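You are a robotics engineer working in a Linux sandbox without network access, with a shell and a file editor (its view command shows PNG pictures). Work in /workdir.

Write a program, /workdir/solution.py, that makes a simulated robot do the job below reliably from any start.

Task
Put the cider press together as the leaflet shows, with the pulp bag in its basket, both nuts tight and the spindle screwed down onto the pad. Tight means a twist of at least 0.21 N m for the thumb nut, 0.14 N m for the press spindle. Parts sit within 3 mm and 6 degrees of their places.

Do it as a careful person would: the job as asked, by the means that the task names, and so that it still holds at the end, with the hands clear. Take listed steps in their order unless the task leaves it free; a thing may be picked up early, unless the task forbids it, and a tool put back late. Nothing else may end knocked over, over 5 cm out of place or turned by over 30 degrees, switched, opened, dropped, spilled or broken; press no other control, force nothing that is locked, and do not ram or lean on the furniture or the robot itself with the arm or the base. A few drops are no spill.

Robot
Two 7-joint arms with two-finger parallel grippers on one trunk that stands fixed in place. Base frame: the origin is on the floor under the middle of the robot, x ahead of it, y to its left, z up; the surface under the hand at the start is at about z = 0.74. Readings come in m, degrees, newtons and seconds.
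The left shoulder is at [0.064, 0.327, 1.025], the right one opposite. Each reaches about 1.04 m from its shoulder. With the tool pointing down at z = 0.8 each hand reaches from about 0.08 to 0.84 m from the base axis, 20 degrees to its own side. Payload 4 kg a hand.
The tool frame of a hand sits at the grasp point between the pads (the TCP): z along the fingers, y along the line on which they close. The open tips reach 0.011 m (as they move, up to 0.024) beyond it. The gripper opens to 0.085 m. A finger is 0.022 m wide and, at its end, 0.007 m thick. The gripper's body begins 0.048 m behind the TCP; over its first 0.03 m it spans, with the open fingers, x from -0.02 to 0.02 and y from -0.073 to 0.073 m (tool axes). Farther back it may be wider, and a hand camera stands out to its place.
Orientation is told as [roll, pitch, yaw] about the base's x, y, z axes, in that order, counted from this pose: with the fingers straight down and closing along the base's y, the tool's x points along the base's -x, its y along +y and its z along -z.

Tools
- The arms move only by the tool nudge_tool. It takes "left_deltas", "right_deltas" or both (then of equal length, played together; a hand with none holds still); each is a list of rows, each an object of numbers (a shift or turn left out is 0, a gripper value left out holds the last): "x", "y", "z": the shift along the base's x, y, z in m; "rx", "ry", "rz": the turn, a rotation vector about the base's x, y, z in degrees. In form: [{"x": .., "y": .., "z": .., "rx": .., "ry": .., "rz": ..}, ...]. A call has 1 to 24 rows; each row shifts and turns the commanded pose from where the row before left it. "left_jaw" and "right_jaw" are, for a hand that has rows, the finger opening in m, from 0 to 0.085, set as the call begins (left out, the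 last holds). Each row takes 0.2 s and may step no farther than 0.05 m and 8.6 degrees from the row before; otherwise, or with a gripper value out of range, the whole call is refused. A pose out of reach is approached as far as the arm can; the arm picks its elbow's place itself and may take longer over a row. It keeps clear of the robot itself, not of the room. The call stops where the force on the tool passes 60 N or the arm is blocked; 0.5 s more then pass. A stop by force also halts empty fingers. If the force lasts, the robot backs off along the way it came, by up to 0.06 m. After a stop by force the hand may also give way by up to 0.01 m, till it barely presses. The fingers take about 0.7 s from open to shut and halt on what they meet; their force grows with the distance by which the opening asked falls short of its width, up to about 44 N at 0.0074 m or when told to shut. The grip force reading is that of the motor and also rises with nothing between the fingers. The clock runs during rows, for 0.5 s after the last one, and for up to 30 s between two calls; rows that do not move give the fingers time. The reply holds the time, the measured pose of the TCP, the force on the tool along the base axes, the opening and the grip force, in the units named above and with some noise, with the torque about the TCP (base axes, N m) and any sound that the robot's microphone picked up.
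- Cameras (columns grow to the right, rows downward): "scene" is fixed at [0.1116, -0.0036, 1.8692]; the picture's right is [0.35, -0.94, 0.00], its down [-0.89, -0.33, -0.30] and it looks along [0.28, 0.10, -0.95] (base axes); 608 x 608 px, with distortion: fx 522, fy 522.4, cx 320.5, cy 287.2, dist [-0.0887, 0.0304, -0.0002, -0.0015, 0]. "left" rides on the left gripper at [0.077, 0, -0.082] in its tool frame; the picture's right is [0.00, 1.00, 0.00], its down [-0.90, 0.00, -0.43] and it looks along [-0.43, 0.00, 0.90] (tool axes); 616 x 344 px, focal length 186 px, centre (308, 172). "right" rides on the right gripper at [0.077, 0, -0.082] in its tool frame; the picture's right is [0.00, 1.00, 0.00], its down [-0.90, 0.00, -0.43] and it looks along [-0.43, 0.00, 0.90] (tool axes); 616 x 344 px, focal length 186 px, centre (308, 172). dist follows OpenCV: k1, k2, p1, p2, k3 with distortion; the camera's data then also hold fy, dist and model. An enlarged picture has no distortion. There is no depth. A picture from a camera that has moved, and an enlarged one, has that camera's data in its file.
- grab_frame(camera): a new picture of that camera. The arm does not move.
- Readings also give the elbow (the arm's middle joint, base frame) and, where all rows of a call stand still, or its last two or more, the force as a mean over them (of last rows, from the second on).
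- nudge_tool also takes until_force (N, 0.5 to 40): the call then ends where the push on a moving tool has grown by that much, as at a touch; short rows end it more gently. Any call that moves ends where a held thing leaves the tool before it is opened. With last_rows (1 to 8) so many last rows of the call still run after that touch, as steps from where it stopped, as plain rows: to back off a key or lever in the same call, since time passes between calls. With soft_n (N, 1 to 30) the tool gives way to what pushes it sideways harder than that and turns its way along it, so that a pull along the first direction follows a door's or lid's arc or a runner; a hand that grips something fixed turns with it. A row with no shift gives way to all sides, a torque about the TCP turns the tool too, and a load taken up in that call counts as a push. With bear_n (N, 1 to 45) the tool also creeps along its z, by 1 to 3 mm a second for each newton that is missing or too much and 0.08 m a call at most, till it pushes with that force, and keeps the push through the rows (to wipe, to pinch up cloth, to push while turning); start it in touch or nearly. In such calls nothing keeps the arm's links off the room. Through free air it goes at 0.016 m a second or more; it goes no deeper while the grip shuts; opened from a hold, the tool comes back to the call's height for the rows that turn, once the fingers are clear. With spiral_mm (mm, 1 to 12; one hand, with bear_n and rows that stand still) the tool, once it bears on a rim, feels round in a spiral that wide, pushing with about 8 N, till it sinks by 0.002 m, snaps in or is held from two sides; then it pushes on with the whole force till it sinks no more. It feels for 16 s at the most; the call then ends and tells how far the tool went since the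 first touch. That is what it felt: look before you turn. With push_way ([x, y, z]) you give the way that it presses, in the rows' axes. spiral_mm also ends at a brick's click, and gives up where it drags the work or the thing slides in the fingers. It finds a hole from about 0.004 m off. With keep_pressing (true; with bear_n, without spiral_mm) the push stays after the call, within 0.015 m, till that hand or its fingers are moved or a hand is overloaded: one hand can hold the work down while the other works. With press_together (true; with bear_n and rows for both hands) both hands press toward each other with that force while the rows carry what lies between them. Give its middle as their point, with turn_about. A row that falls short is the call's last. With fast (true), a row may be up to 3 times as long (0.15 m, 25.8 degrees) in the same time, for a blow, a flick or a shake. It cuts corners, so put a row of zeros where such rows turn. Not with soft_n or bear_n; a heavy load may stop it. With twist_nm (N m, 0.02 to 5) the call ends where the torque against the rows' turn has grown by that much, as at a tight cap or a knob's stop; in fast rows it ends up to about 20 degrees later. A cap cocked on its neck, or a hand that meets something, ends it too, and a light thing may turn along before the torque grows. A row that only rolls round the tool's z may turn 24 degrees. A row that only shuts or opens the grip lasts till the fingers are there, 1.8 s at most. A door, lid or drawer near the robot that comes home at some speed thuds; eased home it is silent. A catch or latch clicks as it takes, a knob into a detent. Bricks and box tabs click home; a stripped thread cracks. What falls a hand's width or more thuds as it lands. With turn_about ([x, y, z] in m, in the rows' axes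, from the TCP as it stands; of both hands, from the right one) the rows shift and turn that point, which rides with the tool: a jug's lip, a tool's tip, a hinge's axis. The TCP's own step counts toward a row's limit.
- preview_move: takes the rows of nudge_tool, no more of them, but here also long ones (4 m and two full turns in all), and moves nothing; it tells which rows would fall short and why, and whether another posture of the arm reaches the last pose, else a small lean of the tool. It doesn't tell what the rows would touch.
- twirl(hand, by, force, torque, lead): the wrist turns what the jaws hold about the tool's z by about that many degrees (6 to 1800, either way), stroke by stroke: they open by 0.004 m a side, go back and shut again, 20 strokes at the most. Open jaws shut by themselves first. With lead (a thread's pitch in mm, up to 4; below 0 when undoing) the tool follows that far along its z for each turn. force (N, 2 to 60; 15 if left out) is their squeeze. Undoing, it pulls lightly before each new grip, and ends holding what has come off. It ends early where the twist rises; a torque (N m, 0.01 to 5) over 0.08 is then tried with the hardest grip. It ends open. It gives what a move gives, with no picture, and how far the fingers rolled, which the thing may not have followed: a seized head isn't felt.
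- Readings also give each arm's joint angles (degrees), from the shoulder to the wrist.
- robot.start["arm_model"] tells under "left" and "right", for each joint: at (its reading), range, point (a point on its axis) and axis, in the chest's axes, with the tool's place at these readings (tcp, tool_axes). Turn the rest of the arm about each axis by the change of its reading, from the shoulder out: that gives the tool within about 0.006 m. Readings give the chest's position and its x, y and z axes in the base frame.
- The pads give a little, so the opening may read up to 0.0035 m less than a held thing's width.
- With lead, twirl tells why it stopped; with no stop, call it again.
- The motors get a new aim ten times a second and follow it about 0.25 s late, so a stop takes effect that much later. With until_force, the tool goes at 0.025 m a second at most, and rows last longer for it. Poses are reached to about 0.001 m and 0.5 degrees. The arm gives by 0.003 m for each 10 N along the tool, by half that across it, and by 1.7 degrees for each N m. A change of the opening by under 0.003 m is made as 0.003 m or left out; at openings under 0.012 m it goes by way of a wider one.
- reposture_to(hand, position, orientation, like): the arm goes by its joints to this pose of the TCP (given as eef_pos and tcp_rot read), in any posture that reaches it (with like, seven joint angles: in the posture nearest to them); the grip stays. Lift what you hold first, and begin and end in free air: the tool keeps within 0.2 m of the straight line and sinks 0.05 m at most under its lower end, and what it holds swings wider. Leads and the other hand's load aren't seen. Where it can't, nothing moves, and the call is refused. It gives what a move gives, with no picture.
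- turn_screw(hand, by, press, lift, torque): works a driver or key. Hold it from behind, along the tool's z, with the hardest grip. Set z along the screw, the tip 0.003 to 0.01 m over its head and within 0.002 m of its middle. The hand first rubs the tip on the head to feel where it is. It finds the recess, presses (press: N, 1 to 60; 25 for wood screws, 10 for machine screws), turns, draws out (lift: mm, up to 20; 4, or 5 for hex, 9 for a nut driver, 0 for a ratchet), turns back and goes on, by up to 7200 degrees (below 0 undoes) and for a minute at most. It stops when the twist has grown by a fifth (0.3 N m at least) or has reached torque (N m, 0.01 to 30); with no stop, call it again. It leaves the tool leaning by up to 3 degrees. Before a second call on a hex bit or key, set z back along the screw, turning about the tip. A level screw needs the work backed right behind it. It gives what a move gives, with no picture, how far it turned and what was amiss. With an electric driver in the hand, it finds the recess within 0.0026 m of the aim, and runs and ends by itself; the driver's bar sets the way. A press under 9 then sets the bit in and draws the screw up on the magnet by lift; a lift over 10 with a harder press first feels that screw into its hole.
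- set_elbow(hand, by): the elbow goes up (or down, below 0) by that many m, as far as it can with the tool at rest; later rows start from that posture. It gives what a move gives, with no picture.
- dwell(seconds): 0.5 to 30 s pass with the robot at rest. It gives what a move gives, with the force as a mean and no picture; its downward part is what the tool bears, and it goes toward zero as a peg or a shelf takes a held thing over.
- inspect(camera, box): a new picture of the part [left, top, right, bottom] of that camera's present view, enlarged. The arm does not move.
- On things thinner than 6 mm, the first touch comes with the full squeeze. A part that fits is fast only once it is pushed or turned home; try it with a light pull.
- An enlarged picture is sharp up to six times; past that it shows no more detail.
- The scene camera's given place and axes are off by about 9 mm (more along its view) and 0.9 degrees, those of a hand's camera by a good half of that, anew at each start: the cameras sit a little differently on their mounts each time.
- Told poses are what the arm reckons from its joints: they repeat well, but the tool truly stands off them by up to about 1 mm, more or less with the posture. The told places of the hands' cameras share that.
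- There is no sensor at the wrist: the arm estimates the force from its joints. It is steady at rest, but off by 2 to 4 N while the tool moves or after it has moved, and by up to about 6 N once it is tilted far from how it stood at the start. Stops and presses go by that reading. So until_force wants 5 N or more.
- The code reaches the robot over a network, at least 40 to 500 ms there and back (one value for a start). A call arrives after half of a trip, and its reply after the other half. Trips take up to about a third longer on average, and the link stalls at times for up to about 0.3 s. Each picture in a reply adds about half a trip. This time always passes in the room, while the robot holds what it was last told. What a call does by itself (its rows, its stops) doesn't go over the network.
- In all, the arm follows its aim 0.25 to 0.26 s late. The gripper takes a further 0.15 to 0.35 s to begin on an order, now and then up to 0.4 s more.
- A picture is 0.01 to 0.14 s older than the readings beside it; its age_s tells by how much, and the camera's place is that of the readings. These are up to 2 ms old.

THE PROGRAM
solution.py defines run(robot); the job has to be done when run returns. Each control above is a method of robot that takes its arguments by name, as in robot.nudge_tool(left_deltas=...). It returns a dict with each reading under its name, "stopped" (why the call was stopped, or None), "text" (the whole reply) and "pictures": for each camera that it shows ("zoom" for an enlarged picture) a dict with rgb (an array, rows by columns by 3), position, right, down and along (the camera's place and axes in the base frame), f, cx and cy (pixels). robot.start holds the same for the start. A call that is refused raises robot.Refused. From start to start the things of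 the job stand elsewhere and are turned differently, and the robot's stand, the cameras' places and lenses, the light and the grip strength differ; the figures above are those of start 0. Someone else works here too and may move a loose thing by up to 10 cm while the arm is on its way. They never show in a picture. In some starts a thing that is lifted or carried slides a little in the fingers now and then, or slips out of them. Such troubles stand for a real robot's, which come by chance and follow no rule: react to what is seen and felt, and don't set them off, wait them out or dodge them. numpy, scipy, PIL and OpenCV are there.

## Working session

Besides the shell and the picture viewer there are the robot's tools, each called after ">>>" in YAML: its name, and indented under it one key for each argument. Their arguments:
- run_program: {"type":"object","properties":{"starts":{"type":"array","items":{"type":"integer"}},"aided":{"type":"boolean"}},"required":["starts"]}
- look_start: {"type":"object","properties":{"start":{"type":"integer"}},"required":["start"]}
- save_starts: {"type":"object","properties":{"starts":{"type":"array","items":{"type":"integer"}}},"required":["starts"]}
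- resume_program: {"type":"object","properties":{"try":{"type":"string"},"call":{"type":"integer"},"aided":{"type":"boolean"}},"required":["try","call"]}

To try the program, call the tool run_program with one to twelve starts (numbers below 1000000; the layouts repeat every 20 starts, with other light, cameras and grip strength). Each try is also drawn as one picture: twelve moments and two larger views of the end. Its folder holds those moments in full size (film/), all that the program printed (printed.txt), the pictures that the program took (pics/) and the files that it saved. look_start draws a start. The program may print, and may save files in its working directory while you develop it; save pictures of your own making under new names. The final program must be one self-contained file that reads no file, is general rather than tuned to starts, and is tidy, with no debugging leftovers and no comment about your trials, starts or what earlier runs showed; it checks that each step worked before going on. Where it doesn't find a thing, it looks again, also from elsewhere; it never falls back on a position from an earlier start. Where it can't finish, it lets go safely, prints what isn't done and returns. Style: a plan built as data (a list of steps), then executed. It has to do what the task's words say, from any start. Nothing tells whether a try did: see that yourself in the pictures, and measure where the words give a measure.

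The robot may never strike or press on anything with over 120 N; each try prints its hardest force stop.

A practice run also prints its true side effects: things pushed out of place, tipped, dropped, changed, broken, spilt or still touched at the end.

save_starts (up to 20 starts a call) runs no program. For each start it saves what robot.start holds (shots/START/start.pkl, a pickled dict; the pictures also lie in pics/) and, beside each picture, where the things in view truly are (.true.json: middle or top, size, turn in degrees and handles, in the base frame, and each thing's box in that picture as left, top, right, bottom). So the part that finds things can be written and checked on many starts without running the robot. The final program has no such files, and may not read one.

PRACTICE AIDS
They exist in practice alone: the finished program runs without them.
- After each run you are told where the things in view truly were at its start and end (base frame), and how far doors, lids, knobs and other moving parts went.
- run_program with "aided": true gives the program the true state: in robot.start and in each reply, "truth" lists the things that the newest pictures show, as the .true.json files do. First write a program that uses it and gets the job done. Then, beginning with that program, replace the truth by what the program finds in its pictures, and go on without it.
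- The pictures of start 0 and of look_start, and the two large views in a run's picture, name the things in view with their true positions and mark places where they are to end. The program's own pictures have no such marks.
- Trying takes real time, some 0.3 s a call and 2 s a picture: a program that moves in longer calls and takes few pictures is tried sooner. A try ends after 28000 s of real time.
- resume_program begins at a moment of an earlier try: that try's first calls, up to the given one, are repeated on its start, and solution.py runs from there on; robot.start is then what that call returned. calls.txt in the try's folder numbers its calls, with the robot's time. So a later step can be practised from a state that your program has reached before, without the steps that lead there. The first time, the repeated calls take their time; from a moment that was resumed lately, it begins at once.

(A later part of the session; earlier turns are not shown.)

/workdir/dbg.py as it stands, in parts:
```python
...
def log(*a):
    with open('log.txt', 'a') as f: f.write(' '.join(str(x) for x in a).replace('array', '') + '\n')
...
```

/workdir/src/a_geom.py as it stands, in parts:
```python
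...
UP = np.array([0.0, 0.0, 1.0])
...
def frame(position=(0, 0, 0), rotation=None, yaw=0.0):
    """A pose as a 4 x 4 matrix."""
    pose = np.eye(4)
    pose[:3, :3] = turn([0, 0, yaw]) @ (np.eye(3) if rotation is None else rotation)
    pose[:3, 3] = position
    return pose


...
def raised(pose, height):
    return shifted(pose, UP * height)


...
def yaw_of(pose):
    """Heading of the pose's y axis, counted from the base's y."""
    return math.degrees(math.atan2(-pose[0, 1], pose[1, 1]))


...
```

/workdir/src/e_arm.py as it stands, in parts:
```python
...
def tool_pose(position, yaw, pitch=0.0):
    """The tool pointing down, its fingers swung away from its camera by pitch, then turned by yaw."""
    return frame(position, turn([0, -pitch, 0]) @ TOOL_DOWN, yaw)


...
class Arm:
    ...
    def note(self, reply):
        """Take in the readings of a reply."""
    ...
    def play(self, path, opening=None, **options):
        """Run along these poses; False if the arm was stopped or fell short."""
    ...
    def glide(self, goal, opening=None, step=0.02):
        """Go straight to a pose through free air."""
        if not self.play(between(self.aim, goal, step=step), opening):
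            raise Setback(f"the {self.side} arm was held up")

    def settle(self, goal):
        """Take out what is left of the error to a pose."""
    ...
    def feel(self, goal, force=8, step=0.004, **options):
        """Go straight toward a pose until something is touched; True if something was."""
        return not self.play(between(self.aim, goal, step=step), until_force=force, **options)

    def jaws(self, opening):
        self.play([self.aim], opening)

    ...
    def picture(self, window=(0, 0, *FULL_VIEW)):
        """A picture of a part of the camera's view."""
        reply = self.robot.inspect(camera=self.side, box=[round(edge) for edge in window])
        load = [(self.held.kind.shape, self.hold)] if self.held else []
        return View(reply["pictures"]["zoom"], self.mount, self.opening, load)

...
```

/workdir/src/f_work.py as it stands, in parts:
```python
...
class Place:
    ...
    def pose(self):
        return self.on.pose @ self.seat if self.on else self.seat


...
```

```bash
cd /workdir && cat build.py src/dbg.py 2>/dev/null || cat dbg.py; cat L; cat dev.py; cat tmp/v3.py; cat tmp/x4.py
```

```text
#!/usr/bin/env python3
"""build.py [final] | [last=K] [resume=runs/xxx:K] [extra=file]"""
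import sys,glob,pickle,zlib,base64
a=dict(x.split('=') if '=' in x else (x,1) for x in sys.argv[1:])
s='\n'.join(open(f).read() for f in sorted(glob.glob('/workdir/src/[a-z]_*.py')))
if 'final' not in a:
    s+=open('/workdir/dbg.py').read()
    if 'last' in a: s+=f"\nLAST={a['last']}\n"
    if 'resume' in a:
        d,k=a['resume'].split(':'); sn=pickle.load(open(d+'/log.pkl','rb'))['snaps'][int(k)]
        if 'call' in a: sn['n']=int(a['call']); sn['sync']=True
        s+=f"\nRESUME={base64.b64encode(zlib.compress(pickle.dumps(sn)))!r}\n"; print('resume at call',sn['n'])
    if 'extra' in a: s+=open(a['extra']).read()
open('/workdir/solution.py','w').write(s); compile(s,'solution.py','exec')

# ---- development harness
import pickle, time as _time, traceback, base64, zlib
np.set_printoptions(suppress=True, linewidth=200, precision=4)
_print = print
def log(*a):
    with open('log.txt', 'a') as f: f.write(' '.join(str(x) for x in a).replace('array', '') + '\n')
def print(*a): log('PRINT', *a); _print(*a)
PICS = []; STATE = {'n': 0, 'truth': None, 'job': None}
def short(v):
    if isinstance(v, list) and v and isinstance(v[0], dict):
        return f"{len(v)}r" + str([round(sum(r.get(k, 0) for r in v) * m, 1) for k, m in (('x', 1e3), ('y', 1e3), ('z', 1e3), ('rx', 1), ('ry', 1), ('rz', 1))]).replace(' ', '')
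    return round(v, 4) if isinstance(v, float) else v
class Spy:
    def __init__(s, robot): s.r = robot; s.start = robot.start; s.Refused = robot.Refused; STATE['truth'] = robot.start.get('truth')
    def __getattr__(s, name):
        def call(**k):
            r = getattr(s.r, name)(**k); STATE['n'] += 1
            if r.get('truth'): STATE['truth'] = r['truth']
            h = k.get('hand') or k.get('camera') or ('left' if 'left_deltas' in k else 'right')
            t = f"  #{STATE['n']} {name[:6]} {h[0]} " + ' '.join(f"{a.replace(h + '_', '')}={short(v)}" for a, v in k.items() if a not in ('hand', 'camera', 'like', 'position', 'orientation'))
            if h + '_eef_pos' in r:
                arm = [a for a in STATE['job'].arms if a.side == h][0]
                R = Rotation.from_euler('xyz', r[h + '_tcp_rot'], degrees=True).as_matrix() @ TOOL_DOWN
                t += f" t={r['time_s']} p={(1e3 * (r[h + '_eef_pos'] - arm.offset)).round(1)} e={(1e3 * (r[h + '_eef_pos'] - arm.offset - arm.aim[:3, 3])).round(1)}{rotvec(R @ arm.aim[:3, :3].T).round(1)} F={np.round(r[h + '_ft_force']).astype(int)} Tz={r[h + '_wrist_torque'][2]} w={r[h + '_gripper_width'] * 1e3:.1f} q={np.round(r[h + '_joint angles']).astype(int)}"
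                extra = (r['text'].split('chest axes')[-1] + '\n').split('\n', 1)[-1]
                extra = ' | '.join(l for l in extra.split('\n') if l.strip() and not l.startswith('truth') and l != r['stopped'])[:400]
                if r['stopped'] or extra: t += f" STOP={(r['stopped'] or '').replace('the force on the tool changed by as much as was asked', 'felt').split('; the commanded')[0][:140]} {extra}"
            log(' '.join(t.split()).replace('[ ', '['))
            return r
        return call
def d6(a, b):
    D = inverse(a) @ b
    return np.r_[1e3 * D[:3, 3], rotvec(D[:3, :3])].round(1)
def true_of(thing):
    T = [t for t in STATE['truth'] or [] if t['name'] == thing.kind.name and 'centre' in t]
    if not T: return ''
    c = apply(thing.pose, thing.kind.shape.corners().mean(0) * ([1, 1, 1] if thing.kind is BASE else UP)); t = min(T, key=lambda t: np.linalg.norm(t['centre'] - c))
    return f"true-est {(1e3 * (t['centre'] - c)).round(1)} yaw {wrap(t['yaw'] - yaw_of(thing.pose), thing.kind.period or 1):.1f} tilt {t.get('tilt')} c {t['centre']}"
def after(cls, name, fn):
    old = getattr(cls, name)
    def new(s, *a, **k):
        t0 = _time.process_time(); pre = fn.pre(s, *a, **k) if hasattr(fn, 'pre') else None
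        r = old(s, *a, **k); fn(s, r, pre, _time.process_time() - t0, *a, **k); return r
    setattr(cls, name, new)
def _pic(s, v, pre, dt, *a, **k):
    PICS.append(dict(n=STATE['n'], hand=s.side, jpg=cv2.imencode('.png', v.rgb)[1], f=v.f, centre=v.centre, told=v.told, mount=s.mount.copy(), w=s.opening, held=s.held and (s.held.kind.name, s.hold),
                     things=[(t.kind.name, t.pose.copy(), t.held) for t in s.scene.things], truth=STATE['truth']))
after(Arm, 'picture', _pic)
after(Job, 'calibrate', lambda s, r, pre, dt, arm, v: log('CAL', arm.side, d6(np.eye(4), arm.mount), np.round(rotvec(arm.mount[:3, :3]), 2), f'{dt:.1f}s'))
after(Job, 'survey', lambda s, r, pre, dt: [log('FOUND', t.kind.name, t.pose[:3, 3].round(3), round(yaw_of(t.pose)), round(lean_of(t.pose)), true_of(t)) for t in s.scene.things if t.kind is not STAVE])
def _loc(s, r, pre, dt, t, v): log('LOCATE', t.kind.name, d6(pre, t.pose), true_of(t), f'{dt:.1f}s')
_loc.pre = lambda s, t, v: t.pose
after(Job, 'locate', _loc)
def _hold(s, r, pre, dt, arm, v): log('HOLD', d6(np.eye(4), frame([0, 0, -0.018]) @ arm.hold @ inverse(pre) @ frame([0, 0, 0.018])), true_of(Thing(arm.held.kind, v.tool @ arm.hold)))
_hold.pre = lambda s, arm, v: arm.hold
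after(Job, 'check_hold', _hold)
after(Job, 'choose', lambda s, g, pre, dt, t, p: log('CHOOSE', t.kind.name, g.arm.side, g.grip.point, 'yaw', round(yaw_of(g.tool)), 'lean', round(lean_of(g.tool)), 'final' if g.place is p else ('stage', g.place.pose()[:3, 3]), f'{dt:.1f}s'))
after(Job, 'lower', lambda s, r, pre, dt, arm, p, tool, *a: log('LOWER', r, (1e3 * (arm.pose[:3, 3] - tool[:3, 3])).round(1)))
after(Job, 'confirm', lambda s, r, pre, dt, arm, t, p: log('CONFIRM', t.kind.name, d6(s.last[0], s.last[1]), round(s.last[2], 2), true_of(t)))
_refine = refine
def refine(kind, pose, views, *a, **k):
    p, sh = _refine(kind, pose, views, *a, **k)
    if STATE.get('verbose') and kind is not RACK: log('   refine', kind.name, d6(pose, p), round(sh, 2))
    return p, sh
KINDS = {k.name: k for k in list(globals().values()) if isinstance(k, Kind)}
def snapshot(job, k):
    T = job.scene.things
    return dict(k=k, n=STATE['n'], fence=job.scene.fence, outline=job.outline, things=[(t.kind.name, t.pose, T.index(t.on) if t.on else None, t.fitted) for t in T],
                arms=[dict(mount=a.mount, offset=a.offset, aim=a.aim) for a in job.arms], start=STATE['start'])
RESUME = None
def prepare(robot):
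    spy = Spy(robot); snap = RESUME and pickle.loads(zlib.decompress(base64.b64decode(RESUME)))
    if snap: spy.start = snap['start']
    STATE['start'] = {k: v for k, v in spy.start.items() if k not in ('pictures', 'truth', 'text')}
    STATE['start']['pictures'] = {h: {**spy.start['pictures'][h], 'rgb': np.zeros((9, 9, 3), np.uint8)} for h in ('left', 'right')}
    job = STATE['job'] = Job(spy)
    if snap:
        STATE['n'] = snap['n']; job.scene.fence = snap['fence']; job.outline = snap['outline']
        job.scene.things = [Thing(KINDS[n], p, None, False, f) for n, p, o, f in snap['things']]
        for t, (n, p, o, f) in zip(job.scene.things, snap['things']): t.on = None if o is None else job.scene.things[o]
        for a, d in zip(job.arms, snap['arms']):
            a.mount[:] = d['mount']; a.offset = d['offset']; a.aim = d['aim']
        r = robot.start if 'left_eef_pos' in robot.start else spy.dwell(seconds=0.5)
        for a in job.arms:
            a.note(r)
            if snap.get('sync'): a.aim = a.pose
    return job, snap
def run(robot):
    job, snap = prepare(robot); snaps = {}
    try:
        if not snap: job.survey()
        STATE['verbose'] = True
        for k, step in enumerate(PLAN):
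            if snap and k < snap['k']: continue
            snaps[k] = snapshot(job, k)
            if k >= LAST: break
            log('STEP', k, step.text, 'after call', STATE['n'])
            step.action(job, step)
        else: snaps[len(PLAN)] = snapshot(job, len(PLAN))
        extra(job)
    except Exception:
        log(traceback.format_exc()); _print(traceback.format_exc()[-600:])
    pickle.dump(dict(pics=PICS, snaps=snaps), open('log.pkl', 'wb'))
LAST = 99
def extra(job): pass
#!/bin/bash
# L run : short log (no plain moves)
sed 's/ q=\[[^]]* \([-0-9]*\)\]/ q7=\1/' runs/$1/log.txt | grep -v inspec | grep -E -v '^#[0-9]+ nudge_ . deltas=[^ ]* (jaw=[0-9.]* )?(until_force=8 )?t=[^S]*$' | cut -c1-${2:-300}
import glob,pickle,sys
for f in sorted(glob.glob('/workdir/src/[a-y]_*.py')): exec(compile(open(f).read(),f,'exec'))
from show import tile
np.set_printoptions(precision=4,suppress=True,linewidth=160)
def overlay(v,items,blockers=(),scale=1):
    a=v.rgb.astype(float); im=(255*np.clip(a/np.percentile(a,99.7),0,1)**0.8).astype(np.uint8)
    if scale!=1: im=cv2.resize(im,None,fx=scale,fy=scale,interpolation=cv2.INTER_CUBIC)
    for k,(s,T) in enumerate(items):
        o=v.outline(s,T,list(blockers)+[x for j,x in enumerate(items) if j!=k],400)[0]
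        for p in v.project(apply(T,o))[0]: 
            x,y=np.rint((p+0.5)*scale-0.5).astype(int); im[y,x]=(255,0,255); im[min(y+1,im.shape[0]-1),x]=(255,0,255)
    return im
def crop(v,im,s,T,pad=15):
    p=v.project(apply(T,s.corners()))[0]; a=np.clip(p.min(0)-pad,0,v.size-2).astype(int); b=np.clip(p.max(0)+pad,a+2,v.size).astype(int)
    return im[a[1]:b[1],a[0]:b[0]]
KINDS = {k.name: k for k in list(globals().values()) if isinstance(k, Kind)}
def logpics(run):
    return {p['n']: p for p in pickle.load(open(f'/workdir/runs/{run}/log.pkl', 'rb'))['pics']}
def as_view(p, mount=None):
    t = p['told']
    pic = dict(rgb=cv2.imdecode(p['jpg'], 1), f=p['f'], cx=p['centre'][0] + .5, cy=p['centre'][1] + .5, right=t[:3, 0], down=t[:3, 1], along=t[:3, 2], position=t[:3, 3])
    return View(pic, p['mount'].copy() if mount is None else mount, p['w'], [(KINDS[p['held'][0]].shape, p['held'][1])] if p['held'] else [])
def drawn(p, scale=1, names=None, pads=True):
    v = as_view(p)
    items = [(KINDS[n].shape, v.tool @ p['held'][1] if h and p['held'] else T) for n, T, h in p['things'] if names is None or n in names]
    return overlay(v, items + [(pads_shape(v.opening), v.tool)] * pads, scale=scale)
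from dev import *
import sys
Q=logpics(sys.argv[1]); ns=list(Q); print(ns)
a=sys.argv[2:]
sel=[int(x) for x in a] if a and int(a[0])>0 else ns[int(a[0]) if a else -6:][:6]
tile([drawn(Q[n]) for n in sel],'tmp/o.png',2,1,1)
def st(): return [(t['centre'], t['yaw'], t['tilt']) for t in STATE['truth'] if t['name'] in ('press base', 'pressure pad', 'cross beam', 'pressing plate')]
def extra(job):
    arm = job.arms[0]; R = arm.robot
    def tz():
        r = R.r.dwell(seconds=1); STATE['n'] += 1
        return r['left_wrist_torque'][2]
    for k in range(40):
        if arm.joints[6] > 90:
            top = tool_pose([0.3972, -0.047, arm.pose[2, 3]], yaw_of(arm.aim))
            arm.jaws(0.042); arm.glide(raised(top, 0.024))
            arm.play([frame(top[:3, 3] + UP * 0.024, top[:3, :3], a) for a in np.arange(1, 25) * 7.5])
            start = frame(top[:3, 3], top[:3, :3], 180)
            arm.feel(start); arm.settle(start); arm.jaws(0.0)
        s0 = arm.aim
        step = 7.5 if arm.pose[2, 3] > 0.9845 else 2.5
        path = [frame(s0[:3, 3] - UP * 0.004 * a / 360, s0[:3, :3], -a) for a in np.arange(1, 25 if step < 5 else 9) * step]
        ok = arm.play(path, twist_nm=0.22)
        log('turned', spin_of(s0, arm.pose), tz())
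        if not ok and arm.pose[2, 3] < 0.985: break
    y0 = yaw_of(arm.pose)
    for k in range(24):
        arm.play([arm.aim @ frame(yaw=2.0 if k < 12 else 3.0)])
        t0 = arm.torque[2]; t = tz()
        if k % 6 == 5: arm.picture((150, 100, 466, 290))
        log('ANG', round(yaw_of(arm.aim) - y0, 1), round(yaw_of(arm.pose) - y0, 1), t0, t, arm.opening, st() if k % 6 == 5 else '')
```

```bash
cd /workdir && tail -45 runs/019_start4/log.txt | cut -c1-330; tail -3 runs/019_start4/calls.txt; cat runs/019_start4/printed.txt | tail; ls runs/019_start4
```

```text
ANG -8.0 -7.7 0.17 0.19 0.025 
#556 nudge_ l deltas=1r[0.0,0.0,0.0,0.0,-0.0,-2.0] t=1224.1 p=[397.1 -47.6 981.3] e=[0. 0. -0.1][-0. 0. -0.] F=[-1 1 3] Tz=0.23 w=25.0 q=[18 41 -58 78 34 79 136]
ANG -10.0 -10.0 0.23 0.23 0.025 
#558 nudge_ l deltas=1r[0.0,0.0,0.0,0.0,-0.0,-2.0] t=1226.5 p=[397.2 -47.6 981.3] e=[0.1 0. -0.1][-0. 0. -0.1] F=[-1 1 3] Tz=0.15 w=25.0 q=[18 41 -58 78 35 79 137]
#560 inspec l box=[150, 100, 466, 290]
ANG -12.0 -12.1 0.15 0.14 0.025 [([0.397, -0.035, 0.831], 178.0, 0), ([0.397, -0.048, 0.863], 17.0, 0), ([0.396, -0.048, 0.88], 83.0, 0), ([0.397, -0.047, 0.904], 178.0, 0)]
#561 nudge_ l deltas=1r[0.0,0.0,0.0,0.0,-0.0,-2.0] t=1229.0 p=[397.2 -47.6 981.3] e=[0.1 0. -0.1][-0. 0. 0.1] F=[-1 1 3] Tz=0.14 w=25.0 q=[18 41 -58 78 35 80 139]
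ANG -14.0 -13.9 0.14 0.14 0.025 
#563 nudge_ l deltas=1r[0.0,0.0,0.0,0.0,-0.0,-2.0] t=1231.3 p=[397.2 -47.6 981.2] e=[0.1 0. -0.2][-0. 0. 0.3] F=[0 0 3] Tz=0.16 w=25.0 q=[17 42 -59 78 35 80 140]
ANG -16.0 -15.7 0.16 0.15 0.025 
#565 nudge_ l deltas=1r[0.0,0.0,0.0,0.0,-0.0,-2.0] t=1233.7 p=[397.2 -47.6 981.2] e=[0.1 0. -0.2][-0. 0. 0.2] F=[0 0 3] Tz=0.24 w=25.0 q=[17 42 -59 78 36 80 142]
ANG -18.0 -17.8 0.24 0.23 0.025 
#567 nudge_ l deltas=1r[0.0,0.0,0.0,0.0,-0.0,-2.0] t=1236.0 p=[397.1 -47.6 981.2] e=[0. 0. -0.2][-0. 0. -0.] F=[0 0 3] Tz=0.25 w=25.0 q=[17 42 -60 78 36 80 144]
ANG -20.0 -20.0 0.25 0.25 0.025 
#569 nudge_ l deltas=1r[0.0,0.0,0.0,0.0,-0.0,-2.0] t=1238.3 p=[397.1 -47.6 981.2] e=[0. 0. -0.2][-0. 0. 0.2] F=[0 1 3] Tz=0.22 w=25.0 q=[17 42 -60 78 36 80 146]
ANG -22.0 -21.8 0.22 0.22 0.025 
#571 nudge_ l deltas=1r[0.0,0.0,0.0,0.0,-0.0,-2.0] t=1240.7 p=[397.1 -47.6 981.1] e=[0. 0. -0.3][-0. 0. 0.1] F=[0 1 3] Tz=0.23 w=25.0 q=[17 42 -61 78 37 80 148]
#573 inspec l box=[150, 100, 466, 290]
ANG -24.0 -23.9 0.23 0.24 0.025 [([0.397, -0.035, 0.831], 178.0, 0), ([0.397, -0.048, 0.863], 17.0, 0), ([0.396, -0.048, 0.88], 83.0, 0), ([0.397, -0.047, 0.904], 178.0, 0)]
#574 nudge_ l deltas=1r[0.0,0.0,0.0,0.0,-0.0,-3.0] t=1243.2 p=[397.1 -47.6 981.1] e=[0. 0. -0.3][-0. 0. 0.3] F=[-1 1 4] Tz=0.18 w=25.0 q=[17 43 -61 78 37 81 150]
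ANG -27.0 -26.7 0.18 0.18 0.025 
#576 nudge_ l deltas=1r[0.0,0.0,0.0,0.0,-0.0,-3.0] t=1245.5 p=[397.1 -47.6 981.1] e=[0. 0. -0.3][-0. 0. 0.1] F=[-1 0 4] Tz=0.21 w=25.0 q=[16 43 -62 78 38 81 153]
ANG -30.0 -29.9 0.21 0.21 0.025 
#578 nudge_ l deltas=1r[0.0,0.0,0.0,0.0,-0.0,-3.0] t=1247.8 p=[397.1 -47.6 981. ] e=[0. 0. -0.4][-0. 0. 0.3] F=[-1 0 4] Tz=0.18 w=25.0 q=[16 43 -63 78 38 81 155]
ANG -33.0 -32.7 0.18 0.18 0.025 
#580 nudge_ l deltas=1r[0.0,0.0,0.0,0.0,-0.0,-3.0] t=1250.2 p=[397.1 -47.6 981. ] e=[0. 0. -0.4][-0. 0. 0.3] F=[-2 0 4] Tz=0.24 w=25.0 q=[16 44 -64 78 39 81 158]
ANG -36.0 -35.7 0.24 0.23 0.025 
#582 nudge_ l deltas=1r[0.0,0.0,0.0,0.0,-0.0,-3.0] t=1252.5 p=[397.1 -47.6 981. ] e=[0. 0. -0.4][-0.1 0. -0. ] F=[-1 1 0] Tz=0.04 w=25.0 q=[16 44 -64 78 39 82 161]
ANG -39.0 -39.0 0.04 0.01 0.025 
#584 nudge_ l deltas=1r[0.0,0.0,0.0,0.0,-0.0,-3.0] t=1254.9 p=[397.1 -47.6 980.9] e=[0. 0. -0.5][-0.1 0. 0.1] F=[-1 1 0] Tz=0.2 w=25.0 q=[16 44 -65 78 40 82 164]
#586 inspec l box=[150, 100, 466, 290]
ANG -42.0 -41.9 0.2 0.19 0.025 [([0.397, -0.035, 0.831], 178.0, 0), ([0.397, -0.048, 0.863], 17.0, 0), ([0.396, -0.048, 0.88], 83.0, 0), ([0.397, -0.047, 0.904], 178.0, 0)]
#587 nudge_ l deltas=1r[0.0,0.0,0.0,0.0,-0.0,-3.0] t=1257.3 p=[397.1 -47.7 980.9] e=[0. -0.1 -0.5][-0.1 0.1 0.2] F=[-1 0 -1] Tz=0.18 w=25.0 q=[15 45 -66 78 40 82 166]
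ANG -45.0 -44.8 0.18 0.17 0.025 
#589 nudge_ l deltas=1r[0.0,0.0,0.0,0.0,-0.0,-3.0] t=1259.7 p=[397.1 -47.7 980.9] e=[0. -0.1 -0.5][-0.1 0.1 0.1] F=[-2 1 -1] Tz=0.19 w=25.0 q=[15 45 -66 78 41 82 169]
ANG -48.0 -47.9 0.19 0.18 0.025 
#591 nudge_ l deltas=1r[0.0,0.0,0.0,0.0,-0.0,-3.0] t=1262.0 p=[397.3 -47.4 981.2] e=[0.2 0.2 -0.2][-0.1 0.1 -0. ] F=[-1 1 -1] Tz=0.22 w=25.0 q=[15 45 -67 78 41 83 172]
ANG -51.0 -51.0 0.22 0.2 0.025 
#593 nudge_ l deltas=1r[0.0,0.0,0.0,0.0,-0.0,-3.0] t=1264.4 p=[397.3 -47.4 981.2] e=[0.2 0.2 -0.2][-0.1 0.1 -0. ] F=[0 0 0] Tz=0.17 w=25.0 q=[15 46 -68 78 42 83 174]
ANG -54.0 -54.0 0.17 0.17 0.025 
#595 nudge_ l deltas=1r[0.0,0.0,0.0,0.0,-0.0,-3.0] t=1266.7 p=[397.3 -47.4 981.2] e=[0.2 0.2 -0.2][-0.1 0.1 0.3] F=[-2 0 0] Tz=0.07 w=25.0 q=[14 47 -71 78 44 85 175]
ANG -57.0 -56.7 0.07 0.06 0.025 
#597 nudge_ l deltas=1r[0.0,0.0,0.0,0.0,-0.0,-3.0] t=1269.0 p=[397.3 -47.5 981.2] e=[0.2 0.1 -0.2][-0.1 0.1 0.3] F=[-1 1 0] Tz=0.07 w=25.0 q=[13 50 -76 78 48 88 175]
#599 inspec l box=[150, 100, 466, 290]
ANG -60.0 -59.7 0.07 0.05 0.025 [([0.397, -0.035, 0.831], 178.0, 0), ([0.397, -0.048, 0.863], 17.0, 0), ([0.396, -0.048, 0.88], 83.0, 0), ([0.397, -0.047, 0.904], 178.0, 0)]
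597 1269.0 s nudge_tool
598 1270.6 s dwell
599 1270.7 s inspect
calls.txt
film
film.png
log.pkl
log.txt
pics
printed.txt
solution.py
```

```bash
cd /workdir && cat > tmp/x5.py <<'EOF'
def st(): return [(t['name'][:7], t['centre'], t['yaw'], t['tilt']) for t in STATE['truth'] if t['name'] in ('press base', 'pressure pad', 'cross beam', 'pressing plate', 'press spindle')]
def extra(job):
    arm = job.arms[0]; R = arm.robot
    def tz():
        r = R.r.dwell(seconds=1); STATE['n'] += 1
        return r['left_wrist_torque'][2]
    top = tool_pose([0.3972, -0.0474, arm.pose[2, 3]], yaw_of(arm.aim))
    arm.jaws(0.042); arm.glide(raised(top, 0.024))
    log('free', tz())
    arm.play([frame(top[:3, 3] + UP * 0.024, top[:3, :3], a) for a in np.arange(1, 25) * 7.5])
    log('free after ccw', tz())
    arm.play([arm.aim @ frame(yaw=a) for a in (3, 6, 9)])
    log('free after cw', tz())
    arm.picture((150, 100, 466, 290))
    start = frame(top[:3, 3] + UP * 0.012, top[:3, :3], 180)
    arm.feel(start); arm.settle(start); arm.jaws(0.0)
    arm.picture((150, 100, 466, 290))
    r = R.twirl(hand='left', by=720, force=15, torque=0.25, lead=4)
    arm.note(r); arm.aim = arm.pose
    log(r['text'][-700:])
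    arm.picture((150, 100, 466, 290))
    log(st())
    arm.glide(raised(arm.aim, 0.02))
    arm.picture((150, 100, 466, 290))
    log(st())
EOF
./build.py resume=runs/012_start4:14 call=599 extra=tmp/x5.py
```

```text
resume at call 599
```

>>> resume_program:
  try: "runs/019_start4"
  call: 599
  aided: true

```text
start 4: the program ran to its end; ended at 1302 s after 17 calls; force stops 0; side effects: none; picture: runs/020_start4/film.png
truly, at the start (base frame, m): press base middle [0.397, -0.035, 0.831], turned 179.0 degrees; pocket ring middle [0.341, 0.22, 0.752], turned -82.0 degrees; stave middle [0.475, 0.375, 0.792], turned -91.0 degrees; stave middle [0.474, 0.309, 0.792], turned -91.0 degrees; stave middle [0.474, 0.243, 0.792], turned -91.0 degrees; stave middle [0.473, 0.177, 0.792], turned -91.0 degrees; stave middle [0.52, 0.375, 0.792], turned -91.0 degrees; stave middle [0.519, 0.309, 0.792], turned -91.0 degrees; stave middle [0.519, 0.243, 0.792], turned -91.0 degrees; stave middle [0.518, 0.177, 0.792], turned -91.0 degrees; top hoop middle [0.388, -0.29, 0.75], turned 79.0 degrees; pulp bag middle [0.333, 0.401, 0.784], turned -51.0 degrees; pressing plate middle [0.338, -0.518, 0.755], turned -56.0 degrees; pressure pad middle [0.639, -0.162, 0.748], turned 69.0 degrees; cross beam middle [0.529, -0.312, 0.748], turned -81.0 degrees; thumb nut middle [0.62, -0.306, 0.747], turned -24.0 degrees
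truly, at the end (base frame, m): press base middle [0.397, -0.035, 0.831], turned 178.0 degrees; pocket ring middle [0.397, -0.046, 0.788], turned -91.0 degrees; stave middle [0.447, -0.026, 0.826], turned -69.0 degrees; stave middle [0.418, 0.004, 0.826], turned -24.0 degrees; stave middle [0.378, 0.004, 0.826], turned -159.0 degrees; stave middle [0.347, -0.025, 0.826], turned -114.0 degrees; stave middle [0.346, -0.065, 0.826], turned -68.0 degrees; stave middle [0.375, -0.095, 0.826], turned -24.0 degrees; stave middle [0.417, -0.096, 0.826], turned -159.0 degrees; stave middle [0.447, -0.067, 0.826], turned -113.0 degrees; top hoop middle [0.396, -0.045, 0.864], turned 134.0 degrees; pulp bag middle [0.396, -0.046, 0.826], turned -113.0 degrees; pressing plate middle [0.397, -0.048, 0.863], turned 17.0 degrees; pressure pad middle [0.396, -0.048, 0.88], turned 83.0 degrees; cross beam middle [0.397, -0.047, 0.904], turned 178.0 degrees; thumb nut middle [0.515, -0.049, 0.919], turned 107.0 degrees
```

```bash
cd /workdir && cat runs/020_start4/log.txt | cut -c1-600; ./py tmp/v3.py 020_start4 -4
```

```text
#600 nudge_ l deltas=1r[0.0,0.0,0.0,0.0,0.0,0.0] jaw=0.042 t=1271.9 p=[397.2 -47.6 981. ] e=[0. 0. -0.1][-0. 0. -0.5] F=[-2 0 0] Tz=0.14 w=41.6 q=[13 50 -76 78 48 88 176]
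#601 nudge_ l deltas=2r[0.0,0.2,24.0,0.1,0.0,0.0] t=1272.9 p=[397.1 -46.5 1004.8] e=[-0.1 0.9 -0.3][-0.2 -0. -0.5] F=[0 0 -2] Tz=-0.04 w=41.6 q=[13 50 -80 75 49 92 175]
free -0.04
#603 nudge_ l deltas=24r[0.0,0.0,0.0,-0.0,-0.0,180.0] t=1279.8 p=[397.4 -47.5 1005.1] e=[0.2 -0.1 0. ][0.2 0.1 -0.1] F=[0 0 -1] Tz=0.18 w=41.6 q=[27 34 -37 75 20 78 16]
free after ccw 0.23
#605 nudge_ l deltas=3r[0.0,0.0,0.0,0.0,0.0,-9.0] t=1282.5 p=[397.7 -47.3 1004.8] e=[0.5 0.1 -0.3][0.2 0. -0.1] F=[-2 0 -1] Tz=0.18 w=41.6 q=[26 34 -39 75 21 78 24]
free after cw 0.18
#607 inspec l box=[150, 100, 466, 290]
#608 nudge_ l deltas=3r[0.0,0.0,-12.0,0.0,0.0,9.0] until_force=8 t=1285.4 p=[396.7 -47.3 992.3] e=[-0.5 0.1 -0.8][0.3 0.1 -0.5] F=[0 1 0] Tz=0.28 w=41.6 q=[27 34 -37 77 20 76 16]
#609 nudge_ l deltas=1r[0.4,-0.1,0.6,-0.2,-0.0,0.4] t=1286.2 p=[396.6 -47.2 993.5] e=[-1.1 0.2 -0.2][-0. 0.3 -0.4] F=[0 1 -1] Tz=0.25 w=41.6 q=[27 34 -37 77 20 76 16]
#610 nudge_ l deltas=1r[0.5,-0.1,-0.3,0.2,-0.2,0.0] t=1287.0 p=[397.8 -47.7 992.9] e=[-0.4 -0.1 -0.5][0.1 -0.1 -0.4] F=[1 2 0] Tz=0.26 w=41.6 q=[27 34 -37 77 20 76 16]
#611 nudge_ l deltas=1r[0.0,0.0,0.0,0.0,0.0,0.0] jaw=0.0 t=1288.3 p=[397.3 -47.8 992.9] e=[-0.9 -0.2 -0.5][0.1 -0. -0.4] F=[-1 2 0] Tz=0.27 w=24.0 q=[27 34 -37 77 20 76 16]
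#612 inspec l box=[150, 100, 466, 290]
#613 twirl l by=720 force=15 torque=0.25 lead=4 t=1300.7 p=[397.1 -48.1 992.8] e=[-1.1 -0.5 -0.6][0.1 -0.2 -25. ] F=[-1 0 0] Tz=0.25 w=35.8 q=[24 35 -42 77 24 76 38] STOP=the twist at the wrist rose to the torque asked for fingers rolled: 11.0 | strokes: 2 | stopped: the twist at the wrist rose to the torque asked for
.23, -0.11, 0.25]
left_gripper_width: 0.0358
left_gripper_force: 0.1
left_joint angles: [24.5, 35.0, -42.4, 77.0, 23.7, 76.5, 37.8]
left_elbow: [0.2799, 0.2379, 1.3719]
right_eef_pos: [0.4209, -0.4502, 1.0801]
right_tcp_rot: [-0.1, 0.1, -89.9]
right_ft_force: [1.0, -0.2, 2.4]
right_mean force: [0.97, -0.13, 2.4]
right_wrist_torque: [-0.03, 0.3, 0.07]
right_gripper_width: 0.04
right_gripper_force: 0.0
right_joint angles: [-37.1, 11.0, -22.7, 88.9, 4.2, 81.0, 104.2]
right_elbow: [0.118, -0.3808, 1.438]
chest position: [-0.0, 0.0002, 1.025]
chest axes: [[1.0, 0.0, 0.0], [0.0, 1.0, 0.0], [0.0, 0.0, 1.0]]
fingers rolled: 11.0
strokes: 2
stopped: the twist at the wrist rose to the torque asked for
#614 inspec l box=[150, 100, 466, 290]
[('press b', [0.397, -0.035, 0.831], 178.0, 0), ('pressin', [0.397, -0.048, 0.863], 17.0, 0), ('pressur', [0.396, -0.048, 0.88], 83.0, 0), ('cross b', [0.397, -0.047, 0.904], 178.0, 0)]
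#615 nudge_ l deltas=1r[0.0,0.0,20.0,0.0,0.0,0.0] t=1301.6 p=[396.7 -47.5 1013.1] e=[-0.4 0.6 0.3][0. 0. 0.] F=[0 1 -1] Tz=0.14 w=35.8 q=[25 34 -43 75 23 80 38]
#616 inspec l box=[150, 100, 466, 290]
[('press b', [0.397, -0.035, 0.831], 178.0, 0), ('pressin', [0.397, -0.048, 0.863], 17.0, 0), ('pressur', [0.396, -0.048, 0.88], 83.0, 0), ('cross b', [0.397, -0.047, 0.904], 178.0, 0)]
[607, 612, 614, 616]
```

View /workdir/tmp/o.png

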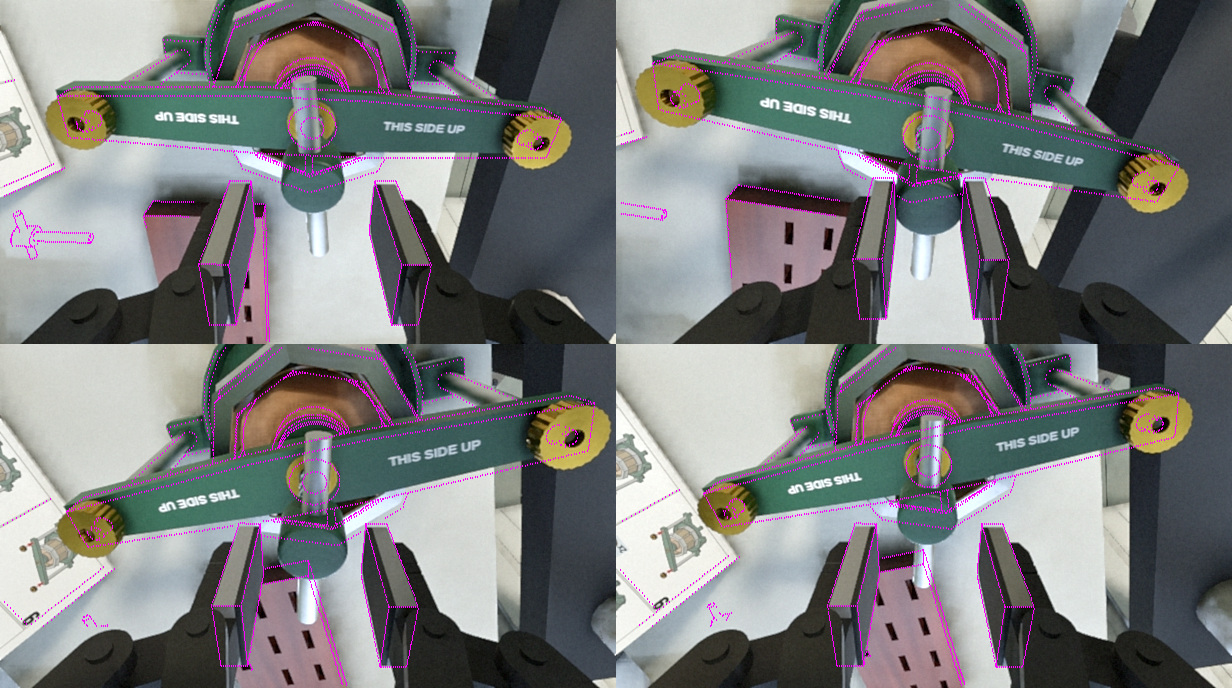

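```bash
cd /workdir && cat > tmp/x6.py <<'EOF'
def st(): return [(t['name'][:7], t['centre'], t['yaw'], t['tilt']) for t in STATE['truth'] if t['name'] in ('press base', 'pressure pad', 'cross beam', 'pressing plate', 'press spindle')]
def extra(job):
    arm = job.arms[0]; R = arm.robot
    def tz():
        r = R.r.dwell(seconds=1); STATE['n'] += 1
        return r['left_wrist_torque'][2], r['left_mean force'][2]
    top = tool_pose([0.3972, -0.0474, 0.9805], yaw_of(arm.aim))
    arm.glide(raised(top, 0.024), 0.042)
    arm.feel(top); arm.settle(top); log('open', tz()); arm.jaws(0.0); log('shut', tz())
    y0 = yaw_of(arm.pose)
    for k in range(30):
        arm.play([raised(arm.aim @ frame(yaw=4.0), -0.004 * 4 / 360)])
        t0 = arm.torque[2]; t = tz()
        if k % 6 == 5: arm.picture((150, 100, 466, 290))
        log('ANG', round(yaw_of(arm.aim) - y0, 1), round(yaw_of(arm.pose) - y0, 1), t0, t, arm.opening, round(arm.pose[2, 3], 4), st() if k % 6 == 5 else '')
EOF
./build.py resume=runs/012_start4:14 call=616 extra=tmp/x6.py
```

```text
resume at call 616
```

>>> resume_program:
  try: "runs/020_start4"
  call: 616
  aided: true

```text
start 4: the program ran to its end; ended at 1386 s after 72 calls; force stops 0; side effects: cp screw is still touched; picture: runs/021_start4/film.png
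truly, at the start (base frame, m): press base middle [0.397, -0.035, 0.831], turned 179.0 degrees; pocket ring middle [0.341, 0.22, 0.752], turned -82.0 degrees; stave middle [0.475, 0.375, 0.792], turned -91.0 degrees; stave middle [0.474, 0.309, 0.792], turned -91.0 degrees; stave middle [0.474, 0.243, 0.792], turned -91.0 degrees; stave middle [0.473, 0.177, 0.792], turned -91.0 degrees; stave middle [0.52, 0.375, 0.792], turned -91.0 degrees; stave middle [0.519, 0.309, 0.792], turned -91.0 degrees; stave middle [0.519, 0.243, 0.792], turned -91.0 degrees; stave middle [0.518, 0.177, 0.792], turned -91.0 degrees; top hoop middle [0.388, -0.29, 0.75], turned 79.0 degrees; pulp bag middle [0.333, 0.401, 0.784], turned -51.0 degrees; pressing plate middle [0.338, -0.518, 0.755], turned -56.0 degrees; pressure pad middle [0.639, -0.162, 0.748], turned 69.0 degrees; cross beam middle [0.529, -0.312, 0.748], turned -81.0 degrees; thumb nut middle [0.62, -0.306, 0.747], turned -24.0 degrees
truly, at the end (base frame, m): press base middle [0.408, -0.041, 0.831], turned 112.0 degrees; pocket ring middle [0.397, -0.045, 0.788], turned -155.0 degrees; stave middle [0.438, -0.082, 0.826], turned -133.0 degrees; stave middle [0.452, -0.043, 0.826], turned -88.0 degrees; stave middle [0.434, -0.005, 0.826], turned 138.0 degrees; stave middle [0.395, 0.009, 0.826], turned -178.0 degrees; stave middle [0.357, -0.008, 0.826], turned -132.0 degrees; stave middle [0.344, -0.047, 0.826], turned -87.0 degrees; stave middle [0.361, -0.085, 0.826], turned 137.0 degrees; stave middle [0.4, -0.099, 0.826], turned -177.0 degrees; top hoop middle [0.398, -0.045, 0.864], turned 73.0 degrees; pulp bag middle [0.398, -0.045, 0.826], turned -179.0 degrees; pressing plate middle [0.396, -0.046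, 0.863], turned -49.0 degrees; pressure pad middle [0.396, -0.046, 0.88], turned 18.0 degrees; cross beam middle [0.397, -0.045, 0.904], turned 112.0 degrees; thumb nut middle [0.442, -0.154, 0.919], turned 41.0 degrees
```

```bash
cd /workdir && grep -E 'ANG|open|shut|STOP|heard' runs/021_start4/log.txt | cut -c1-300; ./py tmp/v3.py 021_start4 -4
```

```text
open (0.23, 0.28)
shut (0.17, 0.0)
ANG -4.0 -3.3 0.63 (0.62, -0.79) 0.025 0.9803 
ANG -8.0 -7.3 0.5 (0.45, -0.79) 0.025 0.9803 
ANG -12.0 -11.7 0.55 (0.54, -1.79) 0.0243 0.9803 
ANG -16.0 -15.4 0.36 (0.34, -1.57) 0.0243 0.9806 
ANG -20.0 -19.4 0.73 (0.7, -1.3) 0.025 0.9807 
ANG -24.0 -23.1 0.58 (0.57, -1.64) 0.025 0.9808 [('press b', [0.397, -0.035, 0.831], 178.0, 0), ('pressin', [0.397, -0.048, 0.863], 17.0, 0), ('pressur', [0.396, -0.048, 0.88], 83.0, 0), ('cross b', [0.397, -0.047, 0.904], 178.0, 0)]
ANG -28.0 -27.8 0.33 (0.29, -0.96) 0.025 0.9808 
ANG -32.0 -31.2 0.45 (0.45, -1.29) 0.0243 0.9808 
ANG -36.0 -35.2 0.57 (0.54, 0.05) 0.0243 0.9807 
ANG -40.0 -38.6 1.06 (1.02, -0.57) 0.0253 0.9807 
ANG -44.0 -40.6 2.12 (2.11, -0.58) 0.0259 0.9806 
ANG -43.7 -43.7 2.8 (2.79, -0.56) 0.0282 0.9804 [('press b', [0.397, -0.035, 0.831], 178.0, 0), ('pressin', [0.397, -0.048, 0.863], 17.0, 0), ('pressur', [0.396, -0.048, 0.88], 83.0, 0), ('cross b', [0.397, -0.047, 0.904], 178.0, 0)]
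ANG -47.7 -47.1 2.97 (2.96, -0.76) 0.0307 0.9801 
ANG -51.7 -51.8 2.54 (2.5, -0.9) 0.0317 0.9799 
ANG -55.7 -55.9 2.66 (2.63, -1.06) 0.032 0.9798 
ANG -59.7 -60.4 2.11 (2.09, -1.06) 0.0323 0.9801 
ANG -63.7 -64.1 2.34 (2.47, -0.98) 0.0323 0.9801 
ANG -67.7 -68.5 2.18 (2.15, -1.65) 0.0326 0.9801 [('press b', [0.401, -0.036, 0.831], 159.0, 0), ('pressin', [0.396, -0.048, 0.863], -2.0, 0), ('pressur', [0.396, -0.048, 0.88], 64.0, 0), ('cross b', [0.397, -0.047, 0.904], 159.0, 0)]
ANG -71.7 -72.7 2.15 (2.15, -2.25) 0.0323 0.9804 
ANG -75.7 -76.6 2.36 (2.19, -2.58) 0.0323 0.9805 
ANG -79.7 -80.3 2.25 (2.25, -2.17) 0.0323 0.9806 
ANG -83.7 -84.2 2.29 (2.35, -2.39) 0.0323 0.981 
ANG -87.7 -87.9 2.51 (2.54, -2.22) 0.0326 0.9805 
ANG -91.7 -92.4 2.04 (2.17, -1.31) 0.0326 0.9808 [('press b', [0.403, -0.039, 0.831], 135.0, 0), ('pressin', [0.394, -0.048, 0.863], -26.0, 0), ('pressur', [0.393, -0.048, 0.88], 40.0, 0), ('cross b', [0.395, -0.047, 0.904], 135.0, 0)]
ANG -95.7 -95.6 2.51 (2.55, -0.77) 0.0326 0.981 
ANG -99.7 -99.9 2.69 (2.66, -1.51) 0.0326 0.9811 
ANG -103.7 -104.5 2.27 (2.24, -2.76) 0.0333 0.981 
ANG -107.7 -108.3 2.28 (2.28, -2.11) 0.0326 0.9812 
ANG -111.7 -112.6 2.03 (1.99, -1.47) 0.0326 0.9813 
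ANG -115.7 -116.0 2.19 (2.23, -0.54) 0.0333 0.9812 [('press b', [0.408, -0.041, 0.831], 112.0, 0), ('pressin', [0.396, -0.046, 0.863], -49.0, 0), ('pressur', [0.396, -0.046, 0.88], 18.0, 0), ('cross b', [0.397, -0.045, 0.904], 112.0, 0)]
[636, 649, 662, 675, 688]
```

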